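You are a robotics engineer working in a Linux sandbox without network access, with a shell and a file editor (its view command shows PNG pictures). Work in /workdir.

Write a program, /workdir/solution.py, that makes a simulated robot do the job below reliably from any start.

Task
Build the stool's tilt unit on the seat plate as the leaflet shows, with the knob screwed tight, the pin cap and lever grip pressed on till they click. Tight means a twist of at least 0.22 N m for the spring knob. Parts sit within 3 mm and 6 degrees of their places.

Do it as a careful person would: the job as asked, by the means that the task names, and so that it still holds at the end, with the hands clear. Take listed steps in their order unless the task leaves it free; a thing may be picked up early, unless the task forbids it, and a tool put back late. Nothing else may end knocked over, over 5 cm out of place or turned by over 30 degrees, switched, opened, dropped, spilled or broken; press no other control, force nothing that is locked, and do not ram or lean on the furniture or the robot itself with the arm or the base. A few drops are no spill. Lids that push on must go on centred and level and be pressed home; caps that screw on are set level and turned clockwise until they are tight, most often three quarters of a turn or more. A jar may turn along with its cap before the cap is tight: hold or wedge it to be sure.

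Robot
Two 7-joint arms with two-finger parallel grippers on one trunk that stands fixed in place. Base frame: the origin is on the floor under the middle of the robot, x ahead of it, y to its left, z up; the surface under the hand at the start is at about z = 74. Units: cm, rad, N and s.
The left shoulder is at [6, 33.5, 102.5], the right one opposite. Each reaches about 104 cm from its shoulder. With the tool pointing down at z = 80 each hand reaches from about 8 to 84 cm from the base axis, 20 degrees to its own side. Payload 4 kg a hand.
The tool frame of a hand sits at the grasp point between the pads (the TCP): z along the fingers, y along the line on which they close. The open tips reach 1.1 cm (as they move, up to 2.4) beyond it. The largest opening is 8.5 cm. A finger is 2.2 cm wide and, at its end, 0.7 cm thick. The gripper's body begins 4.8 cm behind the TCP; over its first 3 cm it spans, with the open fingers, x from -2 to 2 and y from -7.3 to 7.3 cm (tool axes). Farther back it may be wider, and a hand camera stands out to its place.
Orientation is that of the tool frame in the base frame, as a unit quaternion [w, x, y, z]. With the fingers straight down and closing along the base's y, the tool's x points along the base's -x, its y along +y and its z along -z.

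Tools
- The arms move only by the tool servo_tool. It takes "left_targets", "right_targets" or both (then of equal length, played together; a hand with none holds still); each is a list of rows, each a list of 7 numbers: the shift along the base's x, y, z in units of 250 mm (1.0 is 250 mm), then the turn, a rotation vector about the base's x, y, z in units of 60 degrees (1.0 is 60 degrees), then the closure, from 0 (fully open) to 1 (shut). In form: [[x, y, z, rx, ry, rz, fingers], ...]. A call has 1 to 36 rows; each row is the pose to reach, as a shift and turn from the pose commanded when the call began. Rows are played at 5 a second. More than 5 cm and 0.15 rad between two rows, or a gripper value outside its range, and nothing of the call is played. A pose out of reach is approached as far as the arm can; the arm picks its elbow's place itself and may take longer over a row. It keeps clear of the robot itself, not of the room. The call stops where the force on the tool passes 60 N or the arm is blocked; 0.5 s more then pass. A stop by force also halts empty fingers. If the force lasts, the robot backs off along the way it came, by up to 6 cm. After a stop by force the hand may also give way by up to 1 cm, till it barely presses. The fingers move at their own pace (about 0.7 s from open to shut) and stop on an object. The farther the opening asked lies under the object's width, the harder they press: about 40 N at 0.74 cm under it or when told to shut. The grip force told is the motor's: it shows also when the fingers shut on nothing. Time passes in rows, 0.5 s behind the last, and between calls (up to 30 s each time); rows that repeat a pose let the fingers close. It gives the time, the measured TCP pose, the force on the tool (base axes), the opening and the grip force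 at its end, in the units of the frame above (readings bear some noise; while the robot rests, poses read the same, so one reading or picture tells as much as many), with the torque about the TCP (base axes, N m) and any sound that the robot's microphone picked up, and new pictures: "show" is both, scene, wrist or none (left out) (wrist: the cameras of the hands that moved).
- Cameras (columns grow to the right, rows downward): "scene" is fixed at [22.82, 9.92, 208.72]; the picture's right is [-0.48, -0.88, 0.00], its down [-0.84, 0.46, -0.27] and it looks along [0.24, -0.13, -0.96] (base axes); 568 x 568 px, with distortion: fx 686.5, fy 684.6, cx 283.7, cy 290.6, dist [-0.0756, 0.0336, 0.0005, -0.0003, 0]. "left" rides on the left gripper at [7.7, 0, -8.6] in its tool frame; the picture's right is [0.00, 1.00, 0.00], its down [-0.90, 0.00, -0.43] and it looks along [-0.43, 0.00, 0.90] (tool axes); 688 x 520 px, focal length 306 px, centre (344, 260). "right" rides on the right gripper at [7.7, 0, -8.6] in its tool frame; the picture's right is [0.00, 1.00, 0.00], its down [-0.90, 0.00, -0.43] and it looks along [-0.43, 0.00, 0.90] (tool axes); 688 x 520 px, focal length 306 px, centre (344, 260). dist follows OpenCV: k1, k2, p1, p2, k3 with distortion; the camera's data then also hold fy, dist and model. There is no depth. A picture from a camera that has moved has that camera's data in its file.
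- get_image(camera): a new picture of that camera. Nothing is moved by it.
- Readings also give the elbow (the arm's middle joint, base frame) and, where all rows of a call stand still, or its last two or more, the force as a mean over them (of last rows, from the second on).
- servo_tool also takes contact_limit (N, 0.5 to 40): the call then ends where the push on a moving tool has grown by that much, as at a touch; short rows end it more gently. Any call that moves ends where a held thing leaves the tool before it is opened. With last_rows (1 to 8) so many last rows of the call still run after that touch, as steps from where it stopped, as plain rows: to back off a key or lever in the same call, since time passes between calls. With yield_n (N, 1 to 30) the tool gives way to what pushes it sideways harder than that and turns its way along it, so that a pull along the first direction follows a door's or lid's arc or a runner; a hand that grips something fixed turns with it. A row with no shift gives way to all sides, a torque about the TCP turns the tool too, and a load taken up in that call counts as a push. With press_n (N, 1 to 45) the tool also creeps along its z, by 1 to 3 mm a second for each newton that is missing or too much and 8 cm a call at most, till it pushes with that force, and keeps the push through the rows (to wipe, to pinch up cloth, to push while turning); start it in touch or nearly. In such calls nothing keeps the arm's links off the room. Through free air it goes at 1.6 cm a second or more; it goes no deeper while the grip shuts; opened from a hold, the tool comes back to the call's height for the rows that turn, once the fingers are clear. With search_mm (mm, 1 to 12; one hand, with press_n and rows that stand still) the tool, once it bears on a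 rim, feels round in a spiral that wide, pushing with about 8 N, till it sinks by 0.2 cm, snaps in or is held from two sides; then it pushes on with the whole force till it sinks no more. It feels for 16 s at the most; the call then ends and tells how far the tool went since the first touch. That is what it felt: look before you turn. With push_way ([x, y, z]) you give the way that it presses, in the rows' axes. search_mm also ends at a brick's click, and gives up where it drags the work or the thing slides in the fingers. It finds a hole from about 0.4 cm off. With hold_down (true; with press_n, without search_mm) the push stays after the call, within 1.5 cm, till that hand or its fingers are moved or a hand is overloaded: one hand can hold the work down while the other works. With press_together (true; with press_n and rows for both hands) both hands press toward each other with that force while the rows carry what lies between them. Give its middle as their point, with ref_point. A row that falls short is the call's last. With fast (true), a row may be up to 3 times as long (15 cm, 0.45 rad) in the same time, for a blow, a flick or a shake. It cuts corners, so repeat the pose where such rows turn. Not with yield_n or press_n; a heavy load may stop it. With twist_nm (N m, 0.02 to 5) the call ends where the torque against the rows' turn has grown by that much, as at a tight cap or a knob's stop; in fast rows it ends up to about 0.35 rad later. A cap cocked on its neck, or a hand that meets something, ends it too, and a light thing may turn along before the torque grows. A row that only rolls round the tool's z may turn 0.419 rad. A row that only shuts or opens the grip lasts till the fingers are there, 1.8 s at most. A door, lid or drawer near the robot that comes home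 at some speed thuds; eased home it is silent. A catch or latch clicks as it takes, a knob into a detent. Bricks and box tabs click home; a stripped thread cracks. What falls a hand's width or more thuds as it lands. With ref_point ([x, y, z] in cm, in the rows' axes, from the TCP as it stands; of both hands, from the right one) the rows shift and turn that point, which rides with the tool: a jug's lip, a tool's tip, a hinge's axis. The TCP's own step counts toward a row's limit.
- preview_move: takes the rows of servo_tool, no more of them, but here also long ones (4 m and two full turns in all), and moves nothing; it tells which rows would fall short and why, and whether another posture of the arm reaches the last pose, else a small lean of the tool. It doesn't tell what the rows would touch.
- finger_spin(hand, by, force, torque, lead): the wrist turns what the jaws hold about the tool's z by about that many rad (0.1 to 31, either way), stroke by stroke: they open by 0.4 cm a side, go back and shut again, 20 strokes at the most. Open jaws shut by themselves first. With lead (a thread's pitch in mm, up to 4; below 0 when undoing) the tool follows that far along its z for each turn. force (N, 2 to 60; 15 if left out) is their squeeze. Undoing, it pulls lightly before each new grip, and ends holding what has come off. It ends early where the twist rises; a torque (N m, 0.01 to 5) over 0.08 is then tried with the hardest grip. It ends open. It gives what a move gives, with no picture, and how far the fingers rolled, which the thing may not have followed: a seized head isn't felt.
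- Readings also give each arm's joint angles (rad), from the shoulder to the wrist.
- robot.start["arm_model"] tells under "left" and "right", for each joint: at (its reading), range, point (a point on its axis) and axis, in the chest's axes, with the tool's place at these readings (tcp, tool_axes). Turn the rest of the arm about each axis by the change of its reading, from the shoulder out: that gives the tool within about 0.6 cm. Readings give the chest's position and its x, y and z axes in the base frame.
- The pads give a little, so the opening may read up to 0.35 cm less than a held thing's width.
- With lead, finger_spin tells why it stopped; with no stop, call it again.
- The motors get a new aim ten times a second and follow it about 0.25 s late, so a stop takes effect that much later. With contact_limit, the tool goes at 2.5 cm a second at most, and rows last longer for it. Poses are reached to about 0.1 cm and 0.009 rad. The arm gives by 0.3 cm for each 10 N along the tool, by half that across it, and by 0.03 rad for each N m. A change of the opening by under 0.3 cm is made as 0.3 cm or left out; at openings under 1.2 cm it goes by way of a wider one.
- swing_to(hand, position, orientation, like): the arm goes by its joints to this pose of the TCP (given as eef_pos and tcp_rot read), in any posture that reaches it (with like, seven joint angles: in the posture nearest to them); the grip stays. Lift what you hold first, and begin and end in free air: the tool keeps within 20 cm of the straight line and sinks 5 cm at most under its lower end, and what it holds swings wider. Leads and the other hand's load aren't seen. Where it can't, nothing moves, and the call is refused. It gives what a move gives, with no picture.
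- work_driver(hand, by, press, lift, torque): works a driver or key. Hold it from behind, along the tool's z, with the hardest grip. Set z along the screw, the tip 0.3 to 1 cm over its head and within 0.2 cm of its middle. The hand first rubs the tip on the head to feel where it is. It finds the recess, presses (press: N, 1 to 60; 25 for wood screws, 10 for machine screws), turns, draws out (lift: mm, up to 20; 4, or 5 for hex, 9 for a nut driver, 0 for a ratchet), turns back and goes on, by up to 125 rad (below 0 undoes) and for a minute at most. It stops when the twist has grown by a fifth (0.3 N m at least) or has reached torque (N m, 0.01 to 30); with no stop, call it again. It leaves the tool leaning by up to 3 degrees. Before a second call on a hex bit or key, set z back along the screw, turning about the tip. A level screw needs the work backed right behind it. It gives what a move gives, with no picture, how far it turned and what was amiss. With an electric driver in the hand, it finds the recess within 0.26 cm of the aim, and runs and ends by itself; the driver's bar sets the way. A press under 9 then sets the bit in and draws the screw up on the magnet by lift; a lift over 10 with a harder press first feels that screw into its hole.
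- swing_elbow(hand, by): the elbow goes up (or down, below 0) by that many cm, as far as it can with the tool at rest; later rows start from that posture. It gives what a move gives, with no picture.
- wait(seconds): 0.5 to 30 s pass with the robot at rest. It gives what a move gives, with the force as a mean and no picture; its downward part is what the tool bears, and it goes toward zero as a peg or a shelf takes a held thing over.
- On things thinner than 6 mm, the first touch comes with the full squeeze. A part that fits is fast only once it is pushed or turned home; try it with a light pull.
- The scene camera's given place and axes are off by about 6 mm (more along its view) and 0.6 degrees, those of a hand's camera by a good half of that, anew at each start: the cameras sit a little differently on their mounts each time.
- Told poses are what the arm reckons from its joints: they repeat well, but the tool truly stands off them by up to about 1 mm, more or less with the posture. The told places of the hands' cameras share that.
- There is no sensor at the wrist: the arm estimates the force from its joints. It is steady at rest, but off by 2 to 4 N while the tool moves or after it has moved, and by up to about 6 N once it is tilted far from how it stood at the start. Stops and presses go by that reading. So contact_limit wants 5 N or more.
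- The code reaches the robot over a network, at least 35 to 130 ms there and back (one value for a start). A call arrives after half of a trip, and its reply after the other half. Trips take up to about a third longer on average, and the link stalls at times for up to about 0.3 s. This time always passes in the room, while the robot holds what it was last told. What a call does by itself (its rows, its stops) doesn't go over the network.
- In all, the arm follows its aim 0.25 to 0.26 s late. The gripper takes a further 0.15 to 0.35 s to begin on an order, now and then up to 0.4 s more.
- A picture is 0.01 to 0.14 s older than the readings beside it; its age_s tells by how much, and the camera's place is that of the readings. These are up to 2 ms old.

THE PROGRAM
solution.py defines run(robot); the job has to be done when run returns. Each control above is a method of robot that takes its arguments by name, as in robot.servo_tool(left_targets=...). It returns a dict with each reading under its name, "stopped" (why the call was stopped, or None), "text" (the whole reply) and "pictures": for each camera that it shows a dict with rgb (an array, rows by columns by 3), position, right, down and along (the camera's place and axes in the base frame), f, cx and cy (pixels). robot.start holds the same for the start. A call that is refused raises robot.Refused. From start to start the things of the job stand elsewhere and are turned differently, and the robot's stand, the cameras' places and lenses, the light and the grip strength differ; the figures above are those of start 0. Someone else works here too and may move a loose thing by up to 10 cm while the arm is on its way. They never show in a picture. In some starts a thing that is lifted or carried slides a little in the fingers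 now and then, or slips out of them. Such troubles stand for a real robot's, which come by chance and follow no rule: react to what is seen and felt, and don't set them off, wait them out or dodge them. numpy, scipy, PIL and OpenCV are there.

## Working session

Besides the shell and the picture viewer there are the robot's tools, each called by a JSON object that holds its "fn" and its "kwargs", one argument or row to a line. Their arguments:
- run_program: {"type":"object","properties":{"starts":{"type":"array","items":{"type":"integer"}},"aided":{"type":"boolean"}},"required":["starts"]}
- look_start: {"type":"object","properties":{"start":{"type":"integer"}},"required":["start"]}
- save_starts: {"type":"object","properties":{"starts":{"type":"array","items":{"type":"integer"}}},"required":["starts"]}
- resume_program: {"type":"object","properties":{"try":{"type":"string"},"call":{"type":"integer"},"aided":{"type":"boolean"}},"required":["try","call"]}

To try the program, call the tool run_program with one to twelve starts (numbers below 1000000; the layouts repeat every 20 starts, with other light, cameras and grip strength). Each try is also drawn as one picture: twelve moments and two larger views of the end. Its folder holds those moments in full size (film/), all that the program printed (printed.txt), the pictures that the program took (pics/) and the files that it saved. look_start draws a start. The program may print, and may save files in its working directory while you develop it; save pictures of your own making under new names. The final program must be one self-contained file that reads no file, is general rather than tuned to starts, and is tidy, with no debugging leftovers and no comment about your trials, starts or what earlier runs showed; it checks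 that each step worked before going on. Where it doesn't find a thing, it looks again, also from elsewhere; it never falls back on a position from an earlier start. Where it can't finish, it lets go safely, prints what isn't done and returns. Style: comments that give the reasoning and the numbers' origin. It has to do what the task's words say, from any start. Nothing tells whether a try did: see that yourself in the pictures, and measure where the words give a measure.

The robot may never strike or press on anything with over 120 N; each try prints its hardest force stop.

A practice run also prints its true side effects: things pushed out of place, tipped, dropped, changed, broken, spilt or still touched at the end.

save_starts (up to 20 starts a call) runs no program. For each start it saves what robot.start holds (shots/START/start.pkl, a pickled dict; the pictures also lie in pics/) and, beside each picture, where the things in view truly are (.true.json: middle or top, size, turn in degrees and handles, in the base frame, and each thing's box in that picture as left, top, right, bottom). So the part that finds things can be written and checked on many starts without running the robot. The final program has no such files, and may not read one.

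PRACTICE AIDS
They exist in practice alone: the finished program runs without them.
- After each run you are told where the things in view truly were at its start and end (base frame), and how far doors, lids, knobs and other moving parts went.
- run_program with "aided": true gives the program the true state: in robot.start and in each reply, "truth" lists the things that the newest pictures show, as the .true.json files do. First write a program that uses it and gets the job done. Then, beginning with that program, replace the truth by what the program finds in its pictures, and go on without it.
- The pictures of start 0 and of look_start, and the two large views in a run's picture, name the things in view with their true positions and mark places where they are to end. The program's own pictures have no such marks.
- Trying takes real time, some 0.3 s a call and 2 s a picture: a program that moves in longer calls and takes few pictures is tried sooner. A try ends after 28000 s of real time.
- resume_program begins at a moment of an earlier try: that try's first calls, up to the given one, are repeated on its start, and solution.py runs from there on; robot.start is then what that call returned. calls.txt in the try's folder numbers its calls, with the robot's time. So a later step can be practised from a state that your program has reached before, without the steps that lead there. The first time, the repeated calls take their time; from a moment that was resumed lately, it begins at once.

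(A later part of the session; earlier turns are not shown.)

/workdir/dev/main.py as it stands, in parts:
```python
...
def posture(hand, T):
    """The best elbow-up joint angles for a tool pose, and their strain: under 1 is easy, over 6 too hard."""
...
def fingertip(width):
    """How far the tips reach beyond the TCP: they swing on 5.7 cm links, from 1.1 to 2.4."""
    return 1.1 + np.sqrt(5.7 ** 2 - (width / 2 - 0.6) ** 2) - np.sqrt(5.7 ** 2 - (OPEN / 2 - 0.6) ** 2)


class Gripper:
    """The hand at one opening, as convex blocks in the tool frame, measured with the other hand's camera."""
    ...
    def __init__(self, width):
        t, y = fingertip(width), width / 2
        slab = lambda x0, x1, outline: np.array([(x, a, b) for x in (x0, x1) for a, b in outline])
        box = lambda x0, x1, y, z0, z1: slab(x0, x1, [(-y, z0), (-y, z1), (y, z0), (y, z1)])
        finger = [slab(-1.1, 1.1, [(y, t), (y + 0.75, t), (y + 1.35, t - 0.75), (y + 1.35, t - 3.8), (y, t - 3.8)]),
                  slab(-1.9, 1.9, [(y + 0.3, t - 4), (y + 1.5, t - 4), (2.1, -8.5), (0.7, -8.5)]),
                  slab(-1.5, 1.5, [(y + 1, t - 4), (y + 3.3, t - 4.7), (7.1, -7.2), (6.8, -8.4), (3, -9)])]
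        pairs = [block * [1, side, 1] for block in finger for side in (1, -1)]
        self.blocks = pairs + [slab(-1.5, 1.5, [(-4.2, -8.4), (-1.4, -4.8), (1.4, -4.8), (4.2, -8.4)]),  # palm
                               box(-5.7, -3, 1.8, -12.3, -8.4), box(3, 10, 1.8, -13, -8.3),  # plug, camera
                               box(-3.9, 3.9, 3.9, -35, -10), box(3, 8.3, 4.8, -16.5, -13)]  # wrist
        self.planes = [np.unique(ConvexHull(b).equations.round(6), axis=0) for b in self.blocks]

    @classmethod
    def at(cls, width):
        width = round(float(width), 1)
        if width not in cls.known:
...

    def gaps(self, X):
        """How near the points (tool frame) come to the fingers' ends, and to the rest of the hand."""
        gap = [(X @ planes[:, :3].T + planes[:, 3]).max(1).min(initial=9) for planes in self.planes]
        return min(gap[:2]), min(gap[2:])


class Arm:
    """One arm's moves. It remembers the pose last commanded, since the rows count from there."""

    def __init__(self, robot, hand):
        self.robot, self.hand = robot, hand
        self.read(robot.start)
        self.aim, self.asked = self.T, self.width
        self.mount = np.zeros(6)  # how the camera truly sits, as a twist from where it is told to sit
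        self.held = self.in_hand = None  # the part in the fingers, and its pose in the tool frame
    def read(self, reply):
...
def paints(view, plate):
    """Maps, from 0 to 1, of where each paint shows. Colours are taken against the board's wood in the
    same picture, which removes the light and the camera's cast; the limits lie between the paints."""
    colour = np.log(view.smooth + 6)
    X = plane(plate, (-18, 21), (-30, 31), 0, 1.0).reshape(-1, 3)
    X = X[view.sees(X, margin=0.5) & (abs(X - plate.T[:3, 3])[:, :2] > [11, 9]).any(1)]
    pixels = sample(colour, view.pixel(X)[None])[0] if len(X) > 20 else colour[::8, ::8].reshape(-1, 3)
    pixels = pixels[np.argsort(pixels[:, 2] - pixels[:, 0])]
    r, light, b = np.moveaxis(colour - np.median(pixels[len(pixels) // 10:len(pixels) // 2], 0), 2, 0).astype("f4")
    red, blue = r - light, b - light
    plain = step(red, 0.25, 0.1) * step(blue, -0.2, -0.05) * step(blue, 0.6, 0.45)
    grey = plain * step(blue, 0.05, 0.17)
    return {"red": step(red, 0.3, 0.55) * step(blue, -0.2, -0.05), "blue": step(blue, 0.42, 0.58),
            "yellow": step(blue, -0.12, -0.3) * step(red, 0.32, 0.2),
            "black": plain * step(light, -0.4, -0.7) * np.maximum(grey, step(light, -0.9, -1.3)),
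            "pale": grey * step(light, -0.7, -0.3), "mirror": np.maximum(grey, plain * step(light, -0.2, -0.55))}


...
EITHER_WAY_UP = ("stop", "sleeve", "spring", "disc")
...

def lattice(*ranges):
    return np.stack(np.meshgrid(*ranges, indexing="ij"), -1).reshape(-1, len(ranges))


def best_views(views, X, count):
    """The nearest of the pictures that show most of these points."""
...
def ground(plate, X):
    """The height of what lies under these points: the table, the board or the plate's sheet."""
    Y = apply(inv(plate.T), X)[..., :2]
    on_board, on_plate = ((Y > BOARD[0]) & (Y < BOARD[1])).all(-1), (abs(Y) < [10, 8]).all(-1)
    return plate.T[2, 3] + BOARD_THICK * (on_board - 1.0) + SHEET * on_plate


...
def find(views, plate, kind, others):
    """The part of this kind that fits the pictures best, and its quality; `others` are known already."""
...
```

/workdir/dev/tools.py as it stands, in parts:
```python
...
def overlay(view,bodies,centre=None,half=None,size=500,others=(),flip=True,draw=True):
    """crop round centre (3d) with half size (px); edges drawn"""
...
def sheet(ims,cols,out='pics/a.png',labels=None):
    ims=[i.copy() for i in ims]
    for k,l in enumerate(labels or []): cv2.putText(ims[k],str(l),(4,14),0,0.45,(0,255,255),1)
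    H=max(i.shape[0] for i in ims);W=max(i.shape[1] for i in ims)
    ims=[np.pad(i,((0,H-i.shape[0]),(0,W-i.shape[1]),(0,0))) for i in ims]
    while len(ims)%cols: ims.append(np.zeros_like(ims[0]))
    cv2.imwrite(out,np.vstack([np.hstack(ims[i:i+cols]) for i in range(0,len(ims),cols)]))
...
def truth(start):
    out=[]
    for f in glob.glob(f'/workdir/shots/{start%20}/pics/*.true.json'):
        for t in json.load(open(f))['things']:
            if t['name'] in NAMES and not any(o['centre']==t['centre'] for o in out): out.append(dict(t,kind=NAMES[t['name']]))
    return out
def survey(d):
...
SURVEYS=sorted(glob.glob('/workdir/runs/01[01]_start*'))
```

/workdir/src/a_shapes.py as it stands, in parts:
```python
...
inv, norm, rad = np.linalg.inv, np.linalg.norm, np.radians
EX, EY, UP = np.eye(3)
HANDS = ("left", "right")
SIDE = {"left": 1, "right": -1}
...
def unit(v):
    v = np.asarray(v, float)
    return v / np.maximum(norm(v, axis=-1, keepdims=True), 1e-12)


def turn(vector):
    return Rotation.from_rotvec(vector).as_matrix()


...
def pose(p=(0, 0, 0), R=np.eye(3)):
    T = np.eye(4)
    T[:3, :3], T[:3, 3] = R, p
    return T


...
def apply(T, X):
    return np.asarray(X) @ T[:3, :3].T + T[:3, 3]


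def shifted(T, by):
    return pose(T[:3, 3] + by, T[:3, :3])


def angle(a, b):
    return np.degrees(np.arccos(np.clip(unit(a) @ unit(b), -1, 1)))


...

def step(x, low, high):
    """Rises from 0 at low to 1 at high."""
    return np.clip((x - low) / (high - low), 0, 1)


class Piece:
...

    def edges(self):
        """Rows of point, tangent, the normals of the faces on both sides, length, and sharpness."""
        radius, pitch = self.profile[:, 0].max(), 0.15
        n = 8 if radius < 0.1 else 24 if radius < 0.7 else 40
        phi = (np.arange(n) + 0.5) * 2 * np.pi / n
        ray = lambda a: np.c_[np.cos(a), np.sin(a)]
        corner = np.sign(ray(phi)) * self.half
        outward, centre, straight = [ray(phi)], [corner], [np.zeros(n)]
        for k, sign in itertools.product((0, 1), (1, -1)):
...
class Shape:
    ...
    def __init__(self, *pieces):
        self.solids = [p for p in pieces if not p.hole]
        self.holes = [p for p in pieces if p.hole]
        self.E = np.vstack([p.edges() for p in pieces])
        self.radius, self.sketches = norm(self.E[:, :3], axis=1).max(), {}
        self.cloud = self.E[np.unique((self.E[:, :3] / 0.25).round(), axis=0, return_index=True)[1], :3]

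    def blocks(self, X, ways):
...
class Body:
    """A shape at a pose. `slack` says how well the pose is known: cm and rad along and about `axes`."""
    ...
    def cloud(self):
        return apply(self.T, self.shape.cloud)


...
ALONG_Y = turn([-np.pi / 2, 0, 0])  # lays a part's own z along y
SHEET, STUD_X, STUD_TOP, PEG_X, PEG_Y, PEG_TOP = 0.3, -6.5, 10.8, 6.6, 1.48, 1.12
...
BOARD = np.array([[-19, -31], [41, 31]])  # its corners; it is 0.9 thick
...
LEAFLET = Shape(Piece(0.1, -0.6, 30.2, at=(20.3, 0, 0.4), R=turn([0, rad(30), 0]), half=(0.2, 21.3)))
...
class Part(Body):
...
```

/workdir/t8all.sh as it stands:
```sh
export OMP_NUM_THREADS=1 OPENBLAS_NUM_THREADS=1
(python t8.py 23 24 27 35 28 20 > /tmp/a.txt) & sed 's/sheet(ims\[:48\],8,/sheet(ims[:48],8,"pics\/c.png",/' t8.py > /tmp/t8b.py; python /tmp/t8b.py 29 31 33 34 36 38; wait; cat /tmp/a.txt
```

```bash
cd /workdir
python - <<'E'
s=open('src/a_shapes.py').read()
s=s.replace('''def step(x, low, high):''','''def lattice(*ranges):
    return np.stack(np.meshgrid(*ranges, indexing="ij"), -1).reshape(-1, len(ranges))


def step(x, low, high):''')
s=s.replace('''        self.cloud = self.E[np.unique((self.E[:, :3] / 0.25).round(), axis=0, return_index=True)[1], :3]
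''','''        X = np.vstack([self.E[:, :3]] + [p.faces() for p in self.solids])
        self.cloud = X[np.unique((X / 0.25).round(), axis=0, return_index=True)[1]]
''')
s=s.replace('''    def edges(self):''','''    def faces(self):
        """Points on the outside of a box."""
        X = lattice(*[np.linspace(a, b, int((b - a) / 0.6) + 2) for a, b in self.box.T])
        return apply(self.T, X[((X == self.box[0]) | (X == self.box[1])).any(1) & self.half.any()])

    def edges(self):''')
open('src/a_shapes.py','w').write(s)
s=open('src/d_find.py').read()
s=s.replace('''def lattice(*ranges):
    return np.stack(np.meshgrid(*ranges, indexing="ij"), -1).reshape(-1, len(ranges))


''','')
s=s.replace('''            "pale": grey''','''            "cloth": step(red, 0.15, 0.3) * step(blue, 0.05, -0.05),
            "pale": grey''')
open('src/d_find.py','w').write(s)
s=open('src/b_arm.py').read()
i=s.index('    def gaps('); j=s.index('class Arm:')
s=s[:i]+'''    def room(self, X):
        """How far the hand can go on along its z till one of the points (tool frame) is within its margin."""
        room, X = 9.0, X[(abs(X[:, 0] - 2.2) < 8.7) & (abs(X[:, 1]) < 8.5) & (X[:, 2] < 7)]
        for block, planes, margin in zip(self.blocks, self.planes, self.margins):
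            P = X[((X[:, :2] > block[:, :2].min(0) - margin) & (X[:, :2] < block[:, :2].max(0) + margin)).all(1)]
            if len(P):
                slope = np.where(abs(planes[:, 2]) < 1e-6, 1e-6, planes[:, 2])
                t = (P @ planes[:, :3].T + planes[:, 3] - margin + 0.1 * slope ** 2) / slope
                enter, leave = t[:, slope > 0].max(1), t[:, slope < 0].min(1)
                room = enter[enter < leave].min(initial=room)
        return room


'''+s[j:]
s=s.replace('''        self.planes = [np.unique(ConvexHull(b).equations.round(6), axis=0) for b in self.blocks]
''','''        self.planes = [np.unique(ConvexHull(b).equations.round(6), axis=0) for b in self.blocks]
        self.margins = [0.2] * 2 + [0.55] * 9  # to keep from other things; 0.1 less straight ahead
        self.corners = np.vstack(self.blocks)
        self.lift = np.repeat(self.margins, [len(b) for b in self.blocks]) - 0.1
''')
open('src/b_arm.py','w').write(s)
E
cat > src/e_plan.py <<'E'


# ---------------------------------------------------------------- choosing grasps and paths

# Where along its own z a part is gripped, and how wide it is there.
ZONES = dict(stop=(-0.42, 0.42, 1.98), housing=(-1.5, 1.5, 5.2), pin=(3.15, 4.25, 1.78), cap=(-0.5, 0.8, 1.78),
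             sleeve=(-1.85, 1.85, 3.4), seat=(-0.65, 0.05, 3.78), spring=(-1.8, 1.8, 3.05), disc=(-0.15, 0.15, 3.58),
             knob=(-1.25, 0.55, 4.55), rod=(-6.5, 1.5, 0.78), grip=(-1.8, 2.05, 1.76))
# The cradles under the parts that are supplied lying: from and to along the part. They are 2.4 wide
# and end 0.3 under its axis. The disc lies on a thin post.
CRADLES = dict(pin=[(2.3, 2.7), (-2.5, -2.1)], rod=[(4.5, 4.9), (-4.5, -4.1)], cap=[(-0.35, 0.65)],
               grip=[(1.05, 1.45), (-1.45, -1.05)])
NARROW, WIDE = 0.8, 2.2  # how much wider than a part the fingers open, in a tight spot and in the open


class Bench:
    """What stands on the table."""

    def __init__(self, plate):
        self.plate, self.leaflet = plate, Body(LEAFLET, plate.T)
        (x0, y0), (x1, y1) = BOARD
        rim = np.vstack([lattice(np.arange(x0, x1, 0.3), [y0, y1], [0]), lattice([x0], np.arange(y0, y1, 0.3), [0])])
        self.fixed = [plate.cloud(), self.leaflet.cloud(), apply(plate.T, rim)]
        self.loose, self.built = [], []

    def bodies(self, but=None):
        return [b for b in [self.plate, self.leaflet, *self.built, *self.loose] if b is not but]

    def points(self, but=None):
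        return np.vstack(self.fixed + [b.cloud() for b in self.built + self.loose if b is not but])

    def add_rest(self, part):
        """Notes the cradles or the post under a part that lies clear of the ground."""
        floor, axis = ground(self.plate, part.T[:3, 3]), part.T[:3, 2]
        if part.cloud()[:, 2].min() > floor + 0.65:
            frame = pose(part.T[:3, 3], np.c_[unit(np.cross(axis, UP)), axis, UP])
            heights = np.linspace(floor - part.T[2, 3], -0.3, 5)
            for a, b in CRADLES.get(part.kind, ()):
                self.fixed.append(apply(frame, lattice(np.linspace(-1.2, 1.2, 9), np.linspace(a, b, 4), heights)))
            if part.kind == "disc":
                self.fixed.append(part.T[:3, 3] + lattice([-0.5, 0.5], [-0.5, 0.5], heights))

    def room(self, X, T, width):
        """How far a hand at T can go on along its z, among the points X and over the ground."""
        hand = Gripper.at(width)
        corners = apply(T, hand.corners)
        above = (corners[:, 2] - ground(self.plate, corners) - hand.lift).min()
        return min(above / max(-T[2, 2], 0.1), hand.room(apply(inv(T), X)))


class Place:
    """Where a part is to go: its pose, the way in and its length, and what suits the hand there.

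    A grasp's tilt is the angle from the wrist's direction to the part's z, counted toward the camera.
    """

    def __init__(self, T, way=-UP, run=1.5, tilt=None, hands=HANDS, strict=False, aside=False):
        self.T, self.way, self.run, self.hands = T, np.array(way, float), run, hands
        self.tilt, self.strict = tilt, strict  # the tilt that the camera likes; strict: no other will do
        self.aside = aside  # the hand keeps to its own side, since the other works opposite


class Plan:
    """A way to move a part: the hand, the part's pose in it, the tool's two poses, and the first opening."""

    def __init__(self, cost, hand, in_hand, pick, drop, opening):
        self.cost, self.hand, self.in_hand, self.pick, self.drop, self.opening = cost, hand, in_hand, pick, drop, opening


def holds(kind, tilt):
    """Grasps at one tilt. For each, the part's pose in the tool frame as the tips just come level with
    it, and the cost of the grip at depths of 0, 0.05, 0.1 ... from there."""
    z0, z1, width = ZONES[kind]
    tip, depths = fingertip(width), np.arange(0, 3.5, 0.05)
    faces = lattice(np.arange(-8, 8.1, 0.25) if kind == "housing" else [0], [0], np.linspace(z0, z1, 41))
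    for spin in (0, np.pi) if kind == "housing" else (0,):
        R = turn((np.pi - tilt) * EY) @ turn(spin * UP)
        x, _, z = (faces @ R.T).T
        middle, half = (x.max() + x.min()) / 2, (x.max() - x.min()) / 2
        for side in middle + np.linspace(-1, 1, 5 + 2 * int(half * 1.5)) * (half + 0.7 - 0.6 * min(half / 2, 1)):
            under = abs(x - side) < 1.05
            first = z[under].min(initial=np.inf)
            inside = np.minimum(1.1 - abs(x[under] - side), depths[:, None] - (z[under] - first))
            if under.any():
                best, length = inside.max(1), (inside > 0.05).sum(1) * (z1 - z0) / 41 / (8 if kind == "housing" else 1)
                cost = 0.3 / np.maximum(best, 0.01) + 2 * step(length / min(z1 - z0, 1.8), 1, 0) ** 2 + 0.1 * abs(side)
                yield pose([-side, 0, tip - first], R), np.where(best > 0.17, cost + 0.15 * depths, np.inf)


def stances(hand, kind, T, G, path):
    """The tool's poses that hold a part at T by G, turned about the part's axis, with their costs; the
    hand has to reach each of the shifts in `path` too."""
    found = []
    for spin in [0] if kind == "housing" else rad(np.arange(0, 360, 15 if abs(T[2, 2]) > 0.8 else 7.5)):
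        S = T @ pose(R=turn(spin * UP))
        tool = S @ inv(G)
        lean = angle(tool[:3, 2], -UP)
        if lean < 63 and abs(tool[2, 1]) < 0.72:
            strain = max(posture(hand, shifted(tool, shift))[1] for shift in path)
            if strain < 6:
                found.append((0.5 * strain + (lean / 50) ** 2 + 3 * tool[2, 1] ** 2, S))
    return sorted(found, key=lambda f: f[0])


def plan_move(bench, part, place, limit=np.inf):
    """The cheapest grasp that suits both where the part lies and where it is to go, or None."""
    kind, width, best = part.kind, ZONES[part.kind][2], None
    points = bench.points(but=part)
    proud = part.shape.cloud[(norm(part.shape.cloud[:, :2], axis=1) > width / 2 + 0.1) & (kind != "housing")]
    around = lambda T: np.vstack([points[norm(points - T[:3, 3], axis=1) < 26], apply(T, proud)])
    here, there = around(part.T), around(place.T)
    run = [-place.way * s for s in (0, place.run, place.run / 2)]
    lying = [part.T] + [part.T @ pose(R=turn(np.pi * EX))] * (kind in EITHER_WAY_UP)
    options = []
    for tilt in [place.tilt] if place.strict else range(-180, 180, 10):
        grips = list(holds(kind, rad(tilt)))
        off = 0 if place.tilt is None else min(abs((tilt - place.tilt + 180) % 360 - 180) / 35, 1.5)
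        for hand, T, (G, costs) in itertools.product(place.hands, lying, grips):
            options.append((off + costs.min(), off, hand, T, G, costs))
    known = {}
    for bound, off, hand, T, G, costs in sorted(options, key=lambda o: o[0]):
        ends = []
        for end, at, path in (("drop", place.T, run[:2]), (id(T), T, [0, 3 * UP])):
            key = hand, end, tuple(G[:3, :3].round(3).flat), round(G[0, 3] / 2)
            if key not in known:
                known[key] = stances(hand, kind, at, G, path) if bound < limit else []
            ends.append(known[key])
            if not known[key]:
                break
        if not ends[-1]:
            continue
        drops, picks = [], []
        for found, stands, other in ((drops, ends[0], ends[1]), (picks, ends[1], ends[0])):
            for cost, S in stands:
                if bound + cost + other[0][0] > limit or any(c <= cost and d >= 0.05 * costs.argmin() for c, d, *_ in found):
                    break
                tool = S @ inv(G)
                if found is drops:
                    y = SIDE[hand] * apply(inv(bench.plate.T) @ tool, Gripper.at(width).corners)[:, 1]
                    if not place.aside or (y > 1.5 - 0.2 * Gripper.at(width).corners[:, 2]).all():
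                        depth = min(bench.room(there, shifted(tool, s), w) for s, w in
                                    [(0, width + NARROW)] + [(s, width) for s in run])
                        found.append((cost, depth, tool))
                else:
                    depth = min(bench.room(here, tool, width + w) for w in (0, NARROW))
                    found.append((cost + 0.7, depth, tool, width + NARROW))
                    found.append((cost, min(depth, bench.room(here, tool, width + WIDE)), tool, width + WIDE))
            if not any(f[1] > 0.17 for f in found):
                break
        for (a, room_a, drop), (b, room_b, pick, opening) in itertools.product(drops, picks):
            k = costs[:max(int(min(room_a, room_b) / 0.05) + 1, 1)].argmin()
            if off + a + b + costs[k] < limit:
                limit, deeper = off + a + b + costs[k], pose(0.05 * k * UP)
                best = Plan(limit, hand, inv(deeper) @ G, pick @ deeper, drop @ deeper, opening)
    return best
E
dev/build.sh
cat > t10.py <<'E'
import sys; sys.path.insert(0,'dev')
from tools import *
from main import *
import time
def bench_of(d):
    views,plate,st=survey(d)
    c=d+'/parts.pkl'
    if not os.path.exists(c):
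        others=[plate,Body(LEAFLET,plate.T)]
        for kind in ['housing','stop','stop','stop','cap','spring','pin','knob','grip','disc','seat','rod','sleeve']:
            others.append(find(views,plate,kind,others)[0])
        pickle.dump([(p.kind,p.T) for p in others[2:]],open(c,'wb'))
    b=Bench(plate); b.loose=[Part(k,T) for k,T in pickle.load(open(c,'rb'))]
    for p in b.loose: b.add_rest(p)
    return b,st
def steps(P):
    at=lambda x,y,z,R=np.eye(3): P@pose([x,y,z],R)
    L=P[:3,1]
    return [('stop',Place(at(STUD_X,0,.8),run=11.1,tilt=35)),('stop',Place(at(PEG_X,PEG_Y,.8),tilt=20)),('stop',Place(at(PEG_X,-PEG_Y,.8),tilt=20)),
     ('housing',Place(at(-.5,0,2.8),run=10.1,tilt=10)),
     ('pin',Place(at(0,-.06,2.8,ALONG_Y),-L,8,70,('left',),aside=True)),('cap',Place(at(0,-3.95,2.8,ALONG_Y),L,1.8,-110,('right',),aside=True)),
     ('sleeve',Place(at(3.8,0,4.3),run=2.6,tilt=20)),('seat',Place(at(STUD_X,0,5),run=7.1,tilt=20)),('spring',Place(at(STUD_X,0,7.1),run=6.3,tilt=20)),
     ('disc',Place(at(STUD_X,0,9.25),run=2.3,tilt=20)),('knob',Place(at(STUD_X,0,10.7),run=2,tilt=0,strict=True)),
     ('rod',Place(at(6.8,-5.4,2.8,ALONG_Y),L,4.8,-100,('right',))),('grip',Place(at(6.8,-12.5,2.8,ALONG_Y),L,2.8,-100,('right',)))]
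if __name__=='__main__':
  for d in SURVEYS:
    if d.split('start')[-1] not in sys.argv[1:]: continue
    b,st=bench_of(d); print('start',st,b.plate.T[:2,3])
    for kind,place in steps(b.plate.T):
        t0=time.time()
        cands=[(plan_move(b,p,place),p) for p in b.loose if p.kind==kind]
        pl,p=min(cands,key=lambda c:c[0].cost if c[0] else 99)
        if pl:
            G=pl.in_hand; w=ZONES[kind][2]; zm=np.mean(ZONES[kind][:2]); m=apply(G,[0,0,zm])
            print(f"  {kind:8}{time.time()-t0:4.1f}s cost {pl.cost:.1f} {pl.hand:5} tilt {np.degrees(np.arctan2(G[0,2],-G[2,2])):.0f} mid x {m[0]:.2f} depth {fingertip(w)-m[2]:.2f} open+{pl.opening-w:.1f} lean {angle(pl.pick[:3,2],-UP):.0f}/{angle(pl.drop[:3,2],-UP):.0f} strain {posture(pl.hand,pl.pick)[1]:.1f}/{posture(pl.hand,pl.drop)[1]:.1f}")
        else: print(f"  {kind:8}{time.time()-t0:4.1f}s NONE at",apply(inv(b.plate.T),p.T[:3,3]))
        b.loose.remove(p); b.built.append(Part(kind,place.T))
E
export OMP_NUM_THREADS=1 OPENBLAS_NUM_THREADS=1; python t10.py 20 > /tmp/a.txt & python t10.py 24; wait; cat /tmp/a.txt
```

```text
start 24 [64.664 -3.619]
  stop    11.0s cost 1.7 left  tilt 30 mid x -0.85 depth 0.29 open+2.2 lean 27/30 strain 0.0/0.0
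  stop     5.8s cost 1.1 right tilt 10 mid x -0.38 depth 0.24 open+2.2 lean 10/10 strain 0.0/0.0
  stop     5.0s NONE at [12.884 32.169  0.086]
  housing  0.3s cost 1.1 left  tilt 10 mid x -4.12 depth 0.84 open+2.2 lean 10/10 strain 0.0/0.0
  pin      0.8s cost 2.6 left  tilt 60 mid x -1.03 depth 0.27 open+2.2 lean 30/30 strain 0.0/0.0
  cap      1.1s cost 2.8 right tilt -110 mid x -1.13 depth -0.02 open+2.2 lean 20/20 strain 0.0/0.0
  sleeve   0.2s cost 0.9 right tilt 20 mid x -0.57 depth -0.34 open+2.2 lean 20/20 strain 0.0/0.0
  seat     2.2s cost 1.4 right tilt 0 mid x -0.35 depth 0.20 open+2.2 lean 2/0 strain 0.0/0.0
  spring   1.5s cost 3.6 right tilt 50 mid x 0.42 depth 0.43 open+2.2 lean 42/50 strain 0.0/0.0
  disc     0.2s cost 0.8 right tilt 10 mid x 0.00 depth 0.80 open+2.2 lean 10/10 strain 0.0/0.0
  knob     0.1s cost 0.6 right tilt 0 mid x 0.00 depth 0.80 open+2.2 lean 0/0 strain 0.0/0.0
  rod      0.0s cost 0.6 right tilt -100 mid x 2.31 depth 1.44 open+2.2 lean 10/10 strain 0.0/0.0
  grip     0.3s cost 1.1 right tilt -100 mid x 0.51 depth 0.32 open+2.2 lean 10/10 strain 0.0/0.0
start 20 [68.186 -0.153]
  stop    20.3s cost 1.7 left  tilt 30 mid x -0.85 depth 0.29 open+2.2 lean 29/30 strain 0.0/0.0
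  stop    14.2s NONE at [-17.76   16.209   0.5  ]
  stop     0.7s cost 1.3 left  tilt 20 mid x -0.80 depth 0.31 open+2.2 lean 20/20 strain 0.0/0.0
  housing  0.3s cost 1.2 left  tilt 0 mid x 3.47 depth 0.05 open+2.2 lean 1/0 strain 0.0/0.0
  pin      0.7s cost 2.8 left  tilt 60 mid x -1.03 depth 0.27 open+2.2 lean 31/30 strain 0.3/0.0
  cap      1.0s cost 2.8 right tilt -110 mid x -1.13 depth -0.02 open+2.2 lean 20/20 strain 0.0/0.0
  sleeve   0.3s cost 0.9 right tilt 20 mid x -0.57 depth -0.34 open+2.2 lean 20/20 strain 0.0/0.0
  seat     1.9s cost 1.3 right tilt 0 mid x 0.00 depth 0.25 open+2.2 lean 0/0 strain 0.0/0.0
  spring   0.2s cost 0.9 right tilt 20 mid x -0.57 depth -0.09 open+2.2 lean 20/20 strain 0.0/0.0
  disc     0.1s cost 0.8 right tilt 20 mid x 0.00 depth 0.61 open+2.2 lean 20/20 strain 0.0/0.0
  knob     0.0s NONE at [ 13.125 -28.16    1.295]
  rod      0.1s cost 0.6 right tilt -100 mid x 2.31 depth 1.44 open+2.2 lean 10/12 strain 0.0/0.0
  grip     0.3s cost 1.1 right tilt -100 mid x 0.51 depth 0.32 open+2.2 lean 10/12 strain 0.0/0.0
```

```bash
cd /workdir; ls; ls src dev; wc -l src/*.py
```

```text
dev
pics
runs
shots
solution.py
src
start0
t1.py
t10.py
t2.py
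t3.py
t4.py
t5.py
t6.py
t7.py
t8.py
t8all.sh
t9.py
tab.py
tab2.py
dev:
__pycache__
base.py
build.sh
eng.py
fix0.pkl
fix6.pkl
geo.py
kin.py
main.py
mont.py
rec.py
tools.py

src:
a_shapes.py
b_arm.py
c_view.py
d_find.py
e_plan.py
g_job.py
  254 src/a_shapes.py
  164 src/b_arm.py
  151 src/c_view.py
  207 src/d_find.py
  155 src/e_plan.py
   58 src/g_job.py
  989 total
```

```bash
cd /workdir; cat src/a_shapes.py
```

```text
"""Builds the stool's tilt unit on the seat plate, in the leaflet's order.

Every part is found by fitting its outline to the hand cameras' pictures. Just before a part goes
in, one picture shows both it and the plate, so that the errors of arm and camera mount cancel;
the last millimetre is left to touch. Lengths are in cm, poses are 4 x 4 matrices in the base frame.
"""
import itertools

import cv2
import numpy as np
from scipy.spatial import ConvexHull
from scipy.spatial.transform import Rotation

inv, norm, rad = np.linalg.inv, np.linalg.norm, np.radians
EX, EY, UP = np.eye(3)
HANDS = ("left", "right")
SIDE = {"left": 1, "right": -1}
OTHER = {"left": "right", "right": "left"}


class Trouble(Exception):
    """A step did not work out; the text says what was seen or felt."""


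# ---------------------------------------------------------------- geometry

def unit(v):
    v = np.asarray(v, float)
    return v / np.maximum(norm(v, axis=-1, keepdims=True), 1e-12)


def turn(vector):
    return Rotation.from_rotvec(vector).as_matrix()


def rotvec(R):
    return Rotation.from_matrix(R).as_rotvec()


def pose(p=(0, 0, 0), R=np.eye(3)):
    T = np.eye(4)
    T[:3, :3], T[:3, 3] = R, p
    return T


def twist(x):
    return pose(x[:3], turn(x[3:]))


def apply(T, X):
    return np.asarray(X) @ T[:3, :3].T + T[:3, 3]


def shifted(T, by):
    return pose(T[:3, 3] + by, T[:3, :3])


def angle(a, b):
    return np.degrees(np.arccos(np.clip(unit(a) @ unit(b), -1, 1)))


def swing(a, b):
    """The smallest rotation that takes direction a to direction b."""
    axis = np.cross(a, b)
    if norm(axis) < 1e-9:
        axis = np.cross(a, EX if abs(a[0]) < 0.9 else EY)
    return turn(unit(axis) * rad(angle(a, b)))


def lattice(*ranges):
    return np.stack(np.meshgrid(*ranges, indexing="ij"), -1).reshape(-1, len(ranges))


def step(x, low, high):
    """Rises from 0 at low to 1 at high."""
    return np.clip((x - low) / (high - low), 0, 1)


class Piece:
    """A solid or a hole round its own z: a profile of (radius, z), drawn out by `half` to a box."""

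    def __init__(self, radius, z0, z1, bevel=(0, 0), at=(0, 0, 0), R=np.eye(3), half=(0, 0),
                 hole=False, foot=True):
        low = [(radius - bevel[0], z0)] if bevel[0] else []
        high = [(radius - bevel[1], z1)] if bevel[1] else []
        self.profile = np.array(low + [(radius, z0 + bevel[0]), (radius, z1 - bevel[1])] + high)
        self.T, self.back = pose(at, R), inv(pose(at, R))
        self.half, self.hole = np.array(half, float), hole
        self.foot = foot  # whether the lowest rim shows as an edge of its own
        self.box = np.array([[*(-self.half - radius), z0], [*(self.half + radius), z1]])

    def contains(self, X):
        """Solids count as 0.2 mm thinner, so that no edge is hidden by its own face."""
        Y, skin = apply(self.back, X), -0.02 if self.hole else 0.02
        r = norm(np.maximum(abs(Y[..., :2]) - self.half, 0), axis=-1)
        limit = np.interp(Y[..., 2], self.profile[:, 1], self.profile[:, 0]) - skin
        return (Y[..., 2] > self.box[0, 2] + skin) & (Y[..., 2] < self.box[1, 2] - skin) & (r <= limit)

    def faces(self):
        """Points on the outside of a box."""
        X = lattice(*[np.linspace(a, b, int((b - a) / 0.6) + 2) for a, b in self.box.T])
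        return apply(self.T, X[((X == self.box[0]) | (X == self.box[1])).any(1) & self.half.any()])

    def edges(self):
        """Rows of point, tangent, the normals of the faces on both sides, length, and sharpness."""
        radius, pitch = self.profile[:, 0].max(), 0.15
        n = 8 if radius < 0.1 else 24 if radius < 0.7 else 40
        phi = (np.arange(n) + 0.5) * 2 * np.pi / n
        ray = lambda a: np.c_[np.cos(a), np.sin(a)]
        corner = np.sign(ray(phi)) * self.half
        outward, centre, straight = [ray(phi)], [corner], [np.zeros(n)]
        for k, sign in itertools.product((0, 1), (1, -1)):
            count = int(np.ceil(2 * self.half[k] / pitch))
            d = np.zeros((count, 2))
            d[:, 1 - k] = sign
            c = d * self.half
            c[:, k] = ((np.arange(count) + 0.5) * 2 / max(count, 1) - 1) * self.half[k]
            outward.append(d), centre.append(c), straight.append(np.full(count, pitch))
        d, c, straight = map(np.concatenate, (outward, centre, straight))
        slope = np.diff(self.profile, axis=0)
        faces = np.vstack([[0, -1], unit(slope[:, ::-1] * [1, -1]) * (-1 if self.hole else 1), [0, 1]])
        spin = lambda d, face: np.c_[d * face[0], np.full(len(d), face[1])]
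        rows = []
        for i, (r, z) in list(enumerate(self.profile))[0 if self.foot else 1:]:
            one = np.ones(len(d))
            rows.append(np.c_[c + d * r, z * one, -d[:, 1], d[:, 0], 0 * one, spin(d, faces[i]),
                              spin(d, faces[i + 1]), np.where(straight, straight, 2 * np.pi * r / n),
                              (1 - faces[i] @ faces[i + 1]) * one])
        for i in range(0 if self.hole else len(slope)):
            count, one = int(round(slope[i, 1] / pitch)), np.ones(n)
            for k in range(count):
                r, z = self.profile[i] + slope[i] * (k + 0.5) / count
                rows.append(np.c_[corner + ray(phi) * r, z * one, spin(ray(phi), unit(slope[i])),
                                  spin(ray(phi - np.pi / n), faces[i + 1]),
                                  spin(ray(phi + np.pi / n), faces[i + 1]), pitch * one, 0 * one])
        E = np.vstack(rows)
        E[:, :12] = (E[:, :12].reshape(-1, 3) @ self.T[:3, :3].T).reshape(-1, 12)
        E[:, :3] += self.T[:3, 3]
        return E


class Shape:
    """Solids with holes in them, as edges for the cameras and as a cloud of points for the hands."""

    def __init__(self, *pieces):
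        self.solids = [p for p in pieces if not p.hole]
        self.holes = [p for p in pieces if p.hole]
        self.E = np.vstack([p.edges() for p in pieces])
        self.radius, self.sketches = norm(self.E[:, :3], axis=1).max(), {}
        X = np.vstack([self.E[:, :3]] + [p.faces() for p in self.solids])
        self.cloud = X[np.unique((X / 0.25).round(), axis=0, return_index=True)[1]]

    def blocks(self, X, ways):
        """Which of the rays from the points X along `ways` run through the shape."""
        hit = np.zeros(len(X), bool)
        for solid in self.solids:
            d = ways @ solid.T[:3, :3]
            t = (solid.box[:, None] - apply(solid.back, X)) / np.where(abs(d) < 1e-9, 1e-9, d)
            near, far = np.maximum(t.min(0).max(1), 0.08), t.max(0).min(1)
            i = np.flatnonzero((near < far) & ~hit)
            if len(i):
                t = np.linspace(near[i], far[i], 26 if self.holes else 8, axis=1)[:, 1:-1, None]
                P = X[i, None] + ways[i, None] * t
                inside = solid.contains(P)
                for hole in self.holes:
                    inside &= ~hole.contains(P)
                hit[i] = inside.any(1)
        return hit

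    def outline(self, eye):
        """The edges seen from eye, and for each whether it is a contour (else it is a crease)."""
        sight = eye - self.E[:, :3]
        a, b = (np.einsum("ij,ij->i", sight, self.E[:, k:k + 3]) > 0 for k in (6, 9))
        i = np.flatnonzero((a != b) | (a & b & (self.E[:, 13] > 0.25)))
        i = i[~self.blocks(self.E[i, :3], unit(sight[i]))]
        return self.E[i], (a != b)[i]

    def sketch(self, eye):
        """A coarse outline, kept for like views: 48 points with tangents, their shares, and points inside."""
        key = tuple((unit(eye) * 8).round())
        if key not in self.sketches:
            way = unit(key)
            E, contour = self.outline(25 * way)
            share = np.cumsum(E[:, 12] * norm(np.cross(E[:, 3:6], way), axis=1) * np.where(contour, 1, 0.5))
            E = E[np.searchsorted(share, (np.arange(48) + 0.5) / 48 * share[-1])]
            side = unit(np.cross(way, [0.3, 0.5, 0.8]))
            X = (E[:, None, :3] + 0.25 * np.array([side, -side, np.cross(way, side), np.cross(side, way)])).reshape(-1, 3)
            X = X[self.blocks(X - 20 * way, np.tile(way, (len(X), 1)))]
            self.sketches[key] = E[:, :6], np.full(48, 1 / 48), X[::len(X) // 24 + 1] if len(X) else np.zeros((1, 3))
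        return self.sketches[key]


class Body:
    """A shape at a pose. `slack` says how well the pose is known: cm and rad along and about `axes`."""

    def __init__(self, shape, T, slack=(0.001,) * 6, axes=np.eye(3)):
        self.shape, self.T, self.slack, self.axes = shape, T.copy(), np.array(slack, float), axes

    def hides(self, X, eye):
        return self.shape.blocks(apply(inv(self.T), X), unit(eye - X) @ self.T[:3, :3])

    def cloud(self):
        return apply(self.T, self.shape.cloud)


# ---------------------------------------------------------------- the kit
# All sizes were measured on the parts with the calibrated hand cameras, to about 0.02 cm. The plate's
# frame lies under its middle, on the board: x points to the leaflet and y to the left.

ALONG_Y = turn([-np.pi / 2, 0, 0])  # lays a part's own z along y
SHEET, STUD_X, STUD_TOP, PEG_X, PEG_Y, PEG_TOP = 0.3, -6.5, 10.8, 6.6, 1.48, 1.12
PIVOT_Z, LUG_Y, LUG_TOP = 2.8, 3.03, 4.67
POCKET_X, LEVER_X = 4.3, 7.3  # from the housing's middle
BOARD = np.array([[-19, -31], [41, 31]])  # its corners; it is 0.9 thick
BOARD_THICK = 0.9

PLATE = Shape(
    Piece(1.6, 0, SHEET, half=(8.4, 6.39), foot=False),
    Piece(0.39, SHEET, STUD_TOP, (0, 0.19), (STUD_X, 0, 0), foot=False),
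    *[Piece(0.35, 0, SHEET, at=(8.01 * i, 6.2 * j, 0), hole=True, foot=False) for i in (1, -1) for j in (1, -1)],
    *[piece for j in (1, -1) for piece in (
        Piece(0.39, SHEET, PEG_TOP, (0, 0.12), (PEG_X, PEG_Y * j, 0), foot=False),
        Piece(0.03, SHEET, 4.3, at=(0, 2.85 * j, 0), half=(1.78, 0.15), foot=False),
        Piece(0.03, 4.3, LUG_TOP, at=(0, 2.99 * j, 0), half=(1.78, 0.01), foot=False),
        Piece(0.535, -0.18, 0.18, at=(0, 2.85 * j, PIVOT_Z + 0.03), R=ALONG_Y, hole=True))])

LEAFLET = Shape(Piece(0.1, -0.6, 30.2, at=(20.3, 0, 0.4), R=turn([0, rad(30), 0]), half=(0.2, 21.3)))

# Each part's frame lies in its middle. Its z points up in the finished unit, or left for those that lie.
SHAPES = {
    "stop": Shape(Piece(0.99, -0.5, 0.5, (0.08, 0.08)), Piece(0.48, -0.5, 0.5, hole=True)),
    "housing": Shape(Piece(0.52, -1.5, 1.5, half=(7.98, 2.08)),
                     Piece(0.44, -1.5, 1.5, at=(-6, 0, 0), hole=True),
                     Piece(1.73, -0.5, 1.5, at=(POCKET_X, 0, 0), hole=True, foot=False),
                     Piece(0.53, -2.6, 2.6, at=(0.5, 0, 0), R=ALONG_Y, hole=True),
                     Piece(0.44, -1.7, 2.6, at=(LEVER_X, 0, 0), R=ALONG_Y.T, hole=True, foot=False)),
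    "pin": Shape(Piece(0.495, -4.3, 3.1, (0.19, 0)), Piece(0.89, 3.1, 4.3, (0.05, 0.05))),
    "cap": Shape(Piece(0.89, -0.8, 0.8, (0.28, 0)), Piece(0.53, -0.4, 0.8, hole=True, foot=False)),
    "sleeve": Shape(Piece(1.7, -2, 2, (0.15, 0.15)), Piece(1.4, -2, 2, hole=True)),
    "seat": Shape(Piece(1.89, -0.7, 0.1, (0.05, 0.05)), Piece(0.99, 0.1, 0.7, (0, 0.06), foot=False),
                  Piece(0.44, -0.7, 0.7, hole=True)),
    "spring": Shape(Piece(1.52, -2, 1.8, (0.3, 0.1)), Piece(1.1, -2, 1.8, hole=True, foot=False)),
    "disc": Shape(Piece(1.79, -0.15, 0.15), Piece(0.46, -0.15, 0.15, hole=True)),
    "knob": Shape(Piece(2.18, -1.3, 0.65, (0.05, 0.1)), Piece(1.98, 0.65, 1.3, (0, 0.35), foot=False),
                  Piece(0.45, -0.6, 1.3, R=turn([np.pi, 0, 0]), hole=True, foot=False)),
    "rod": Shape(Piece(0.29, -7, 7, (0.06, 0.06)), Piece(0.63, 2.42, 2.8)),  # of its 0.39, the rest mirrors the wood
    "grip": Shape(Piece(0.88, -2.1, 2.1, (0.29, 0.06)), Piece(0.5, 0, 2.1, hole=True, foot=False)),
}


class Part(Body):
    def __init__(self, kind, T, slack=(0.001,) * 6):
        super().__init__(SHAPES[kind], T, slack)
        self.kind = kind
```

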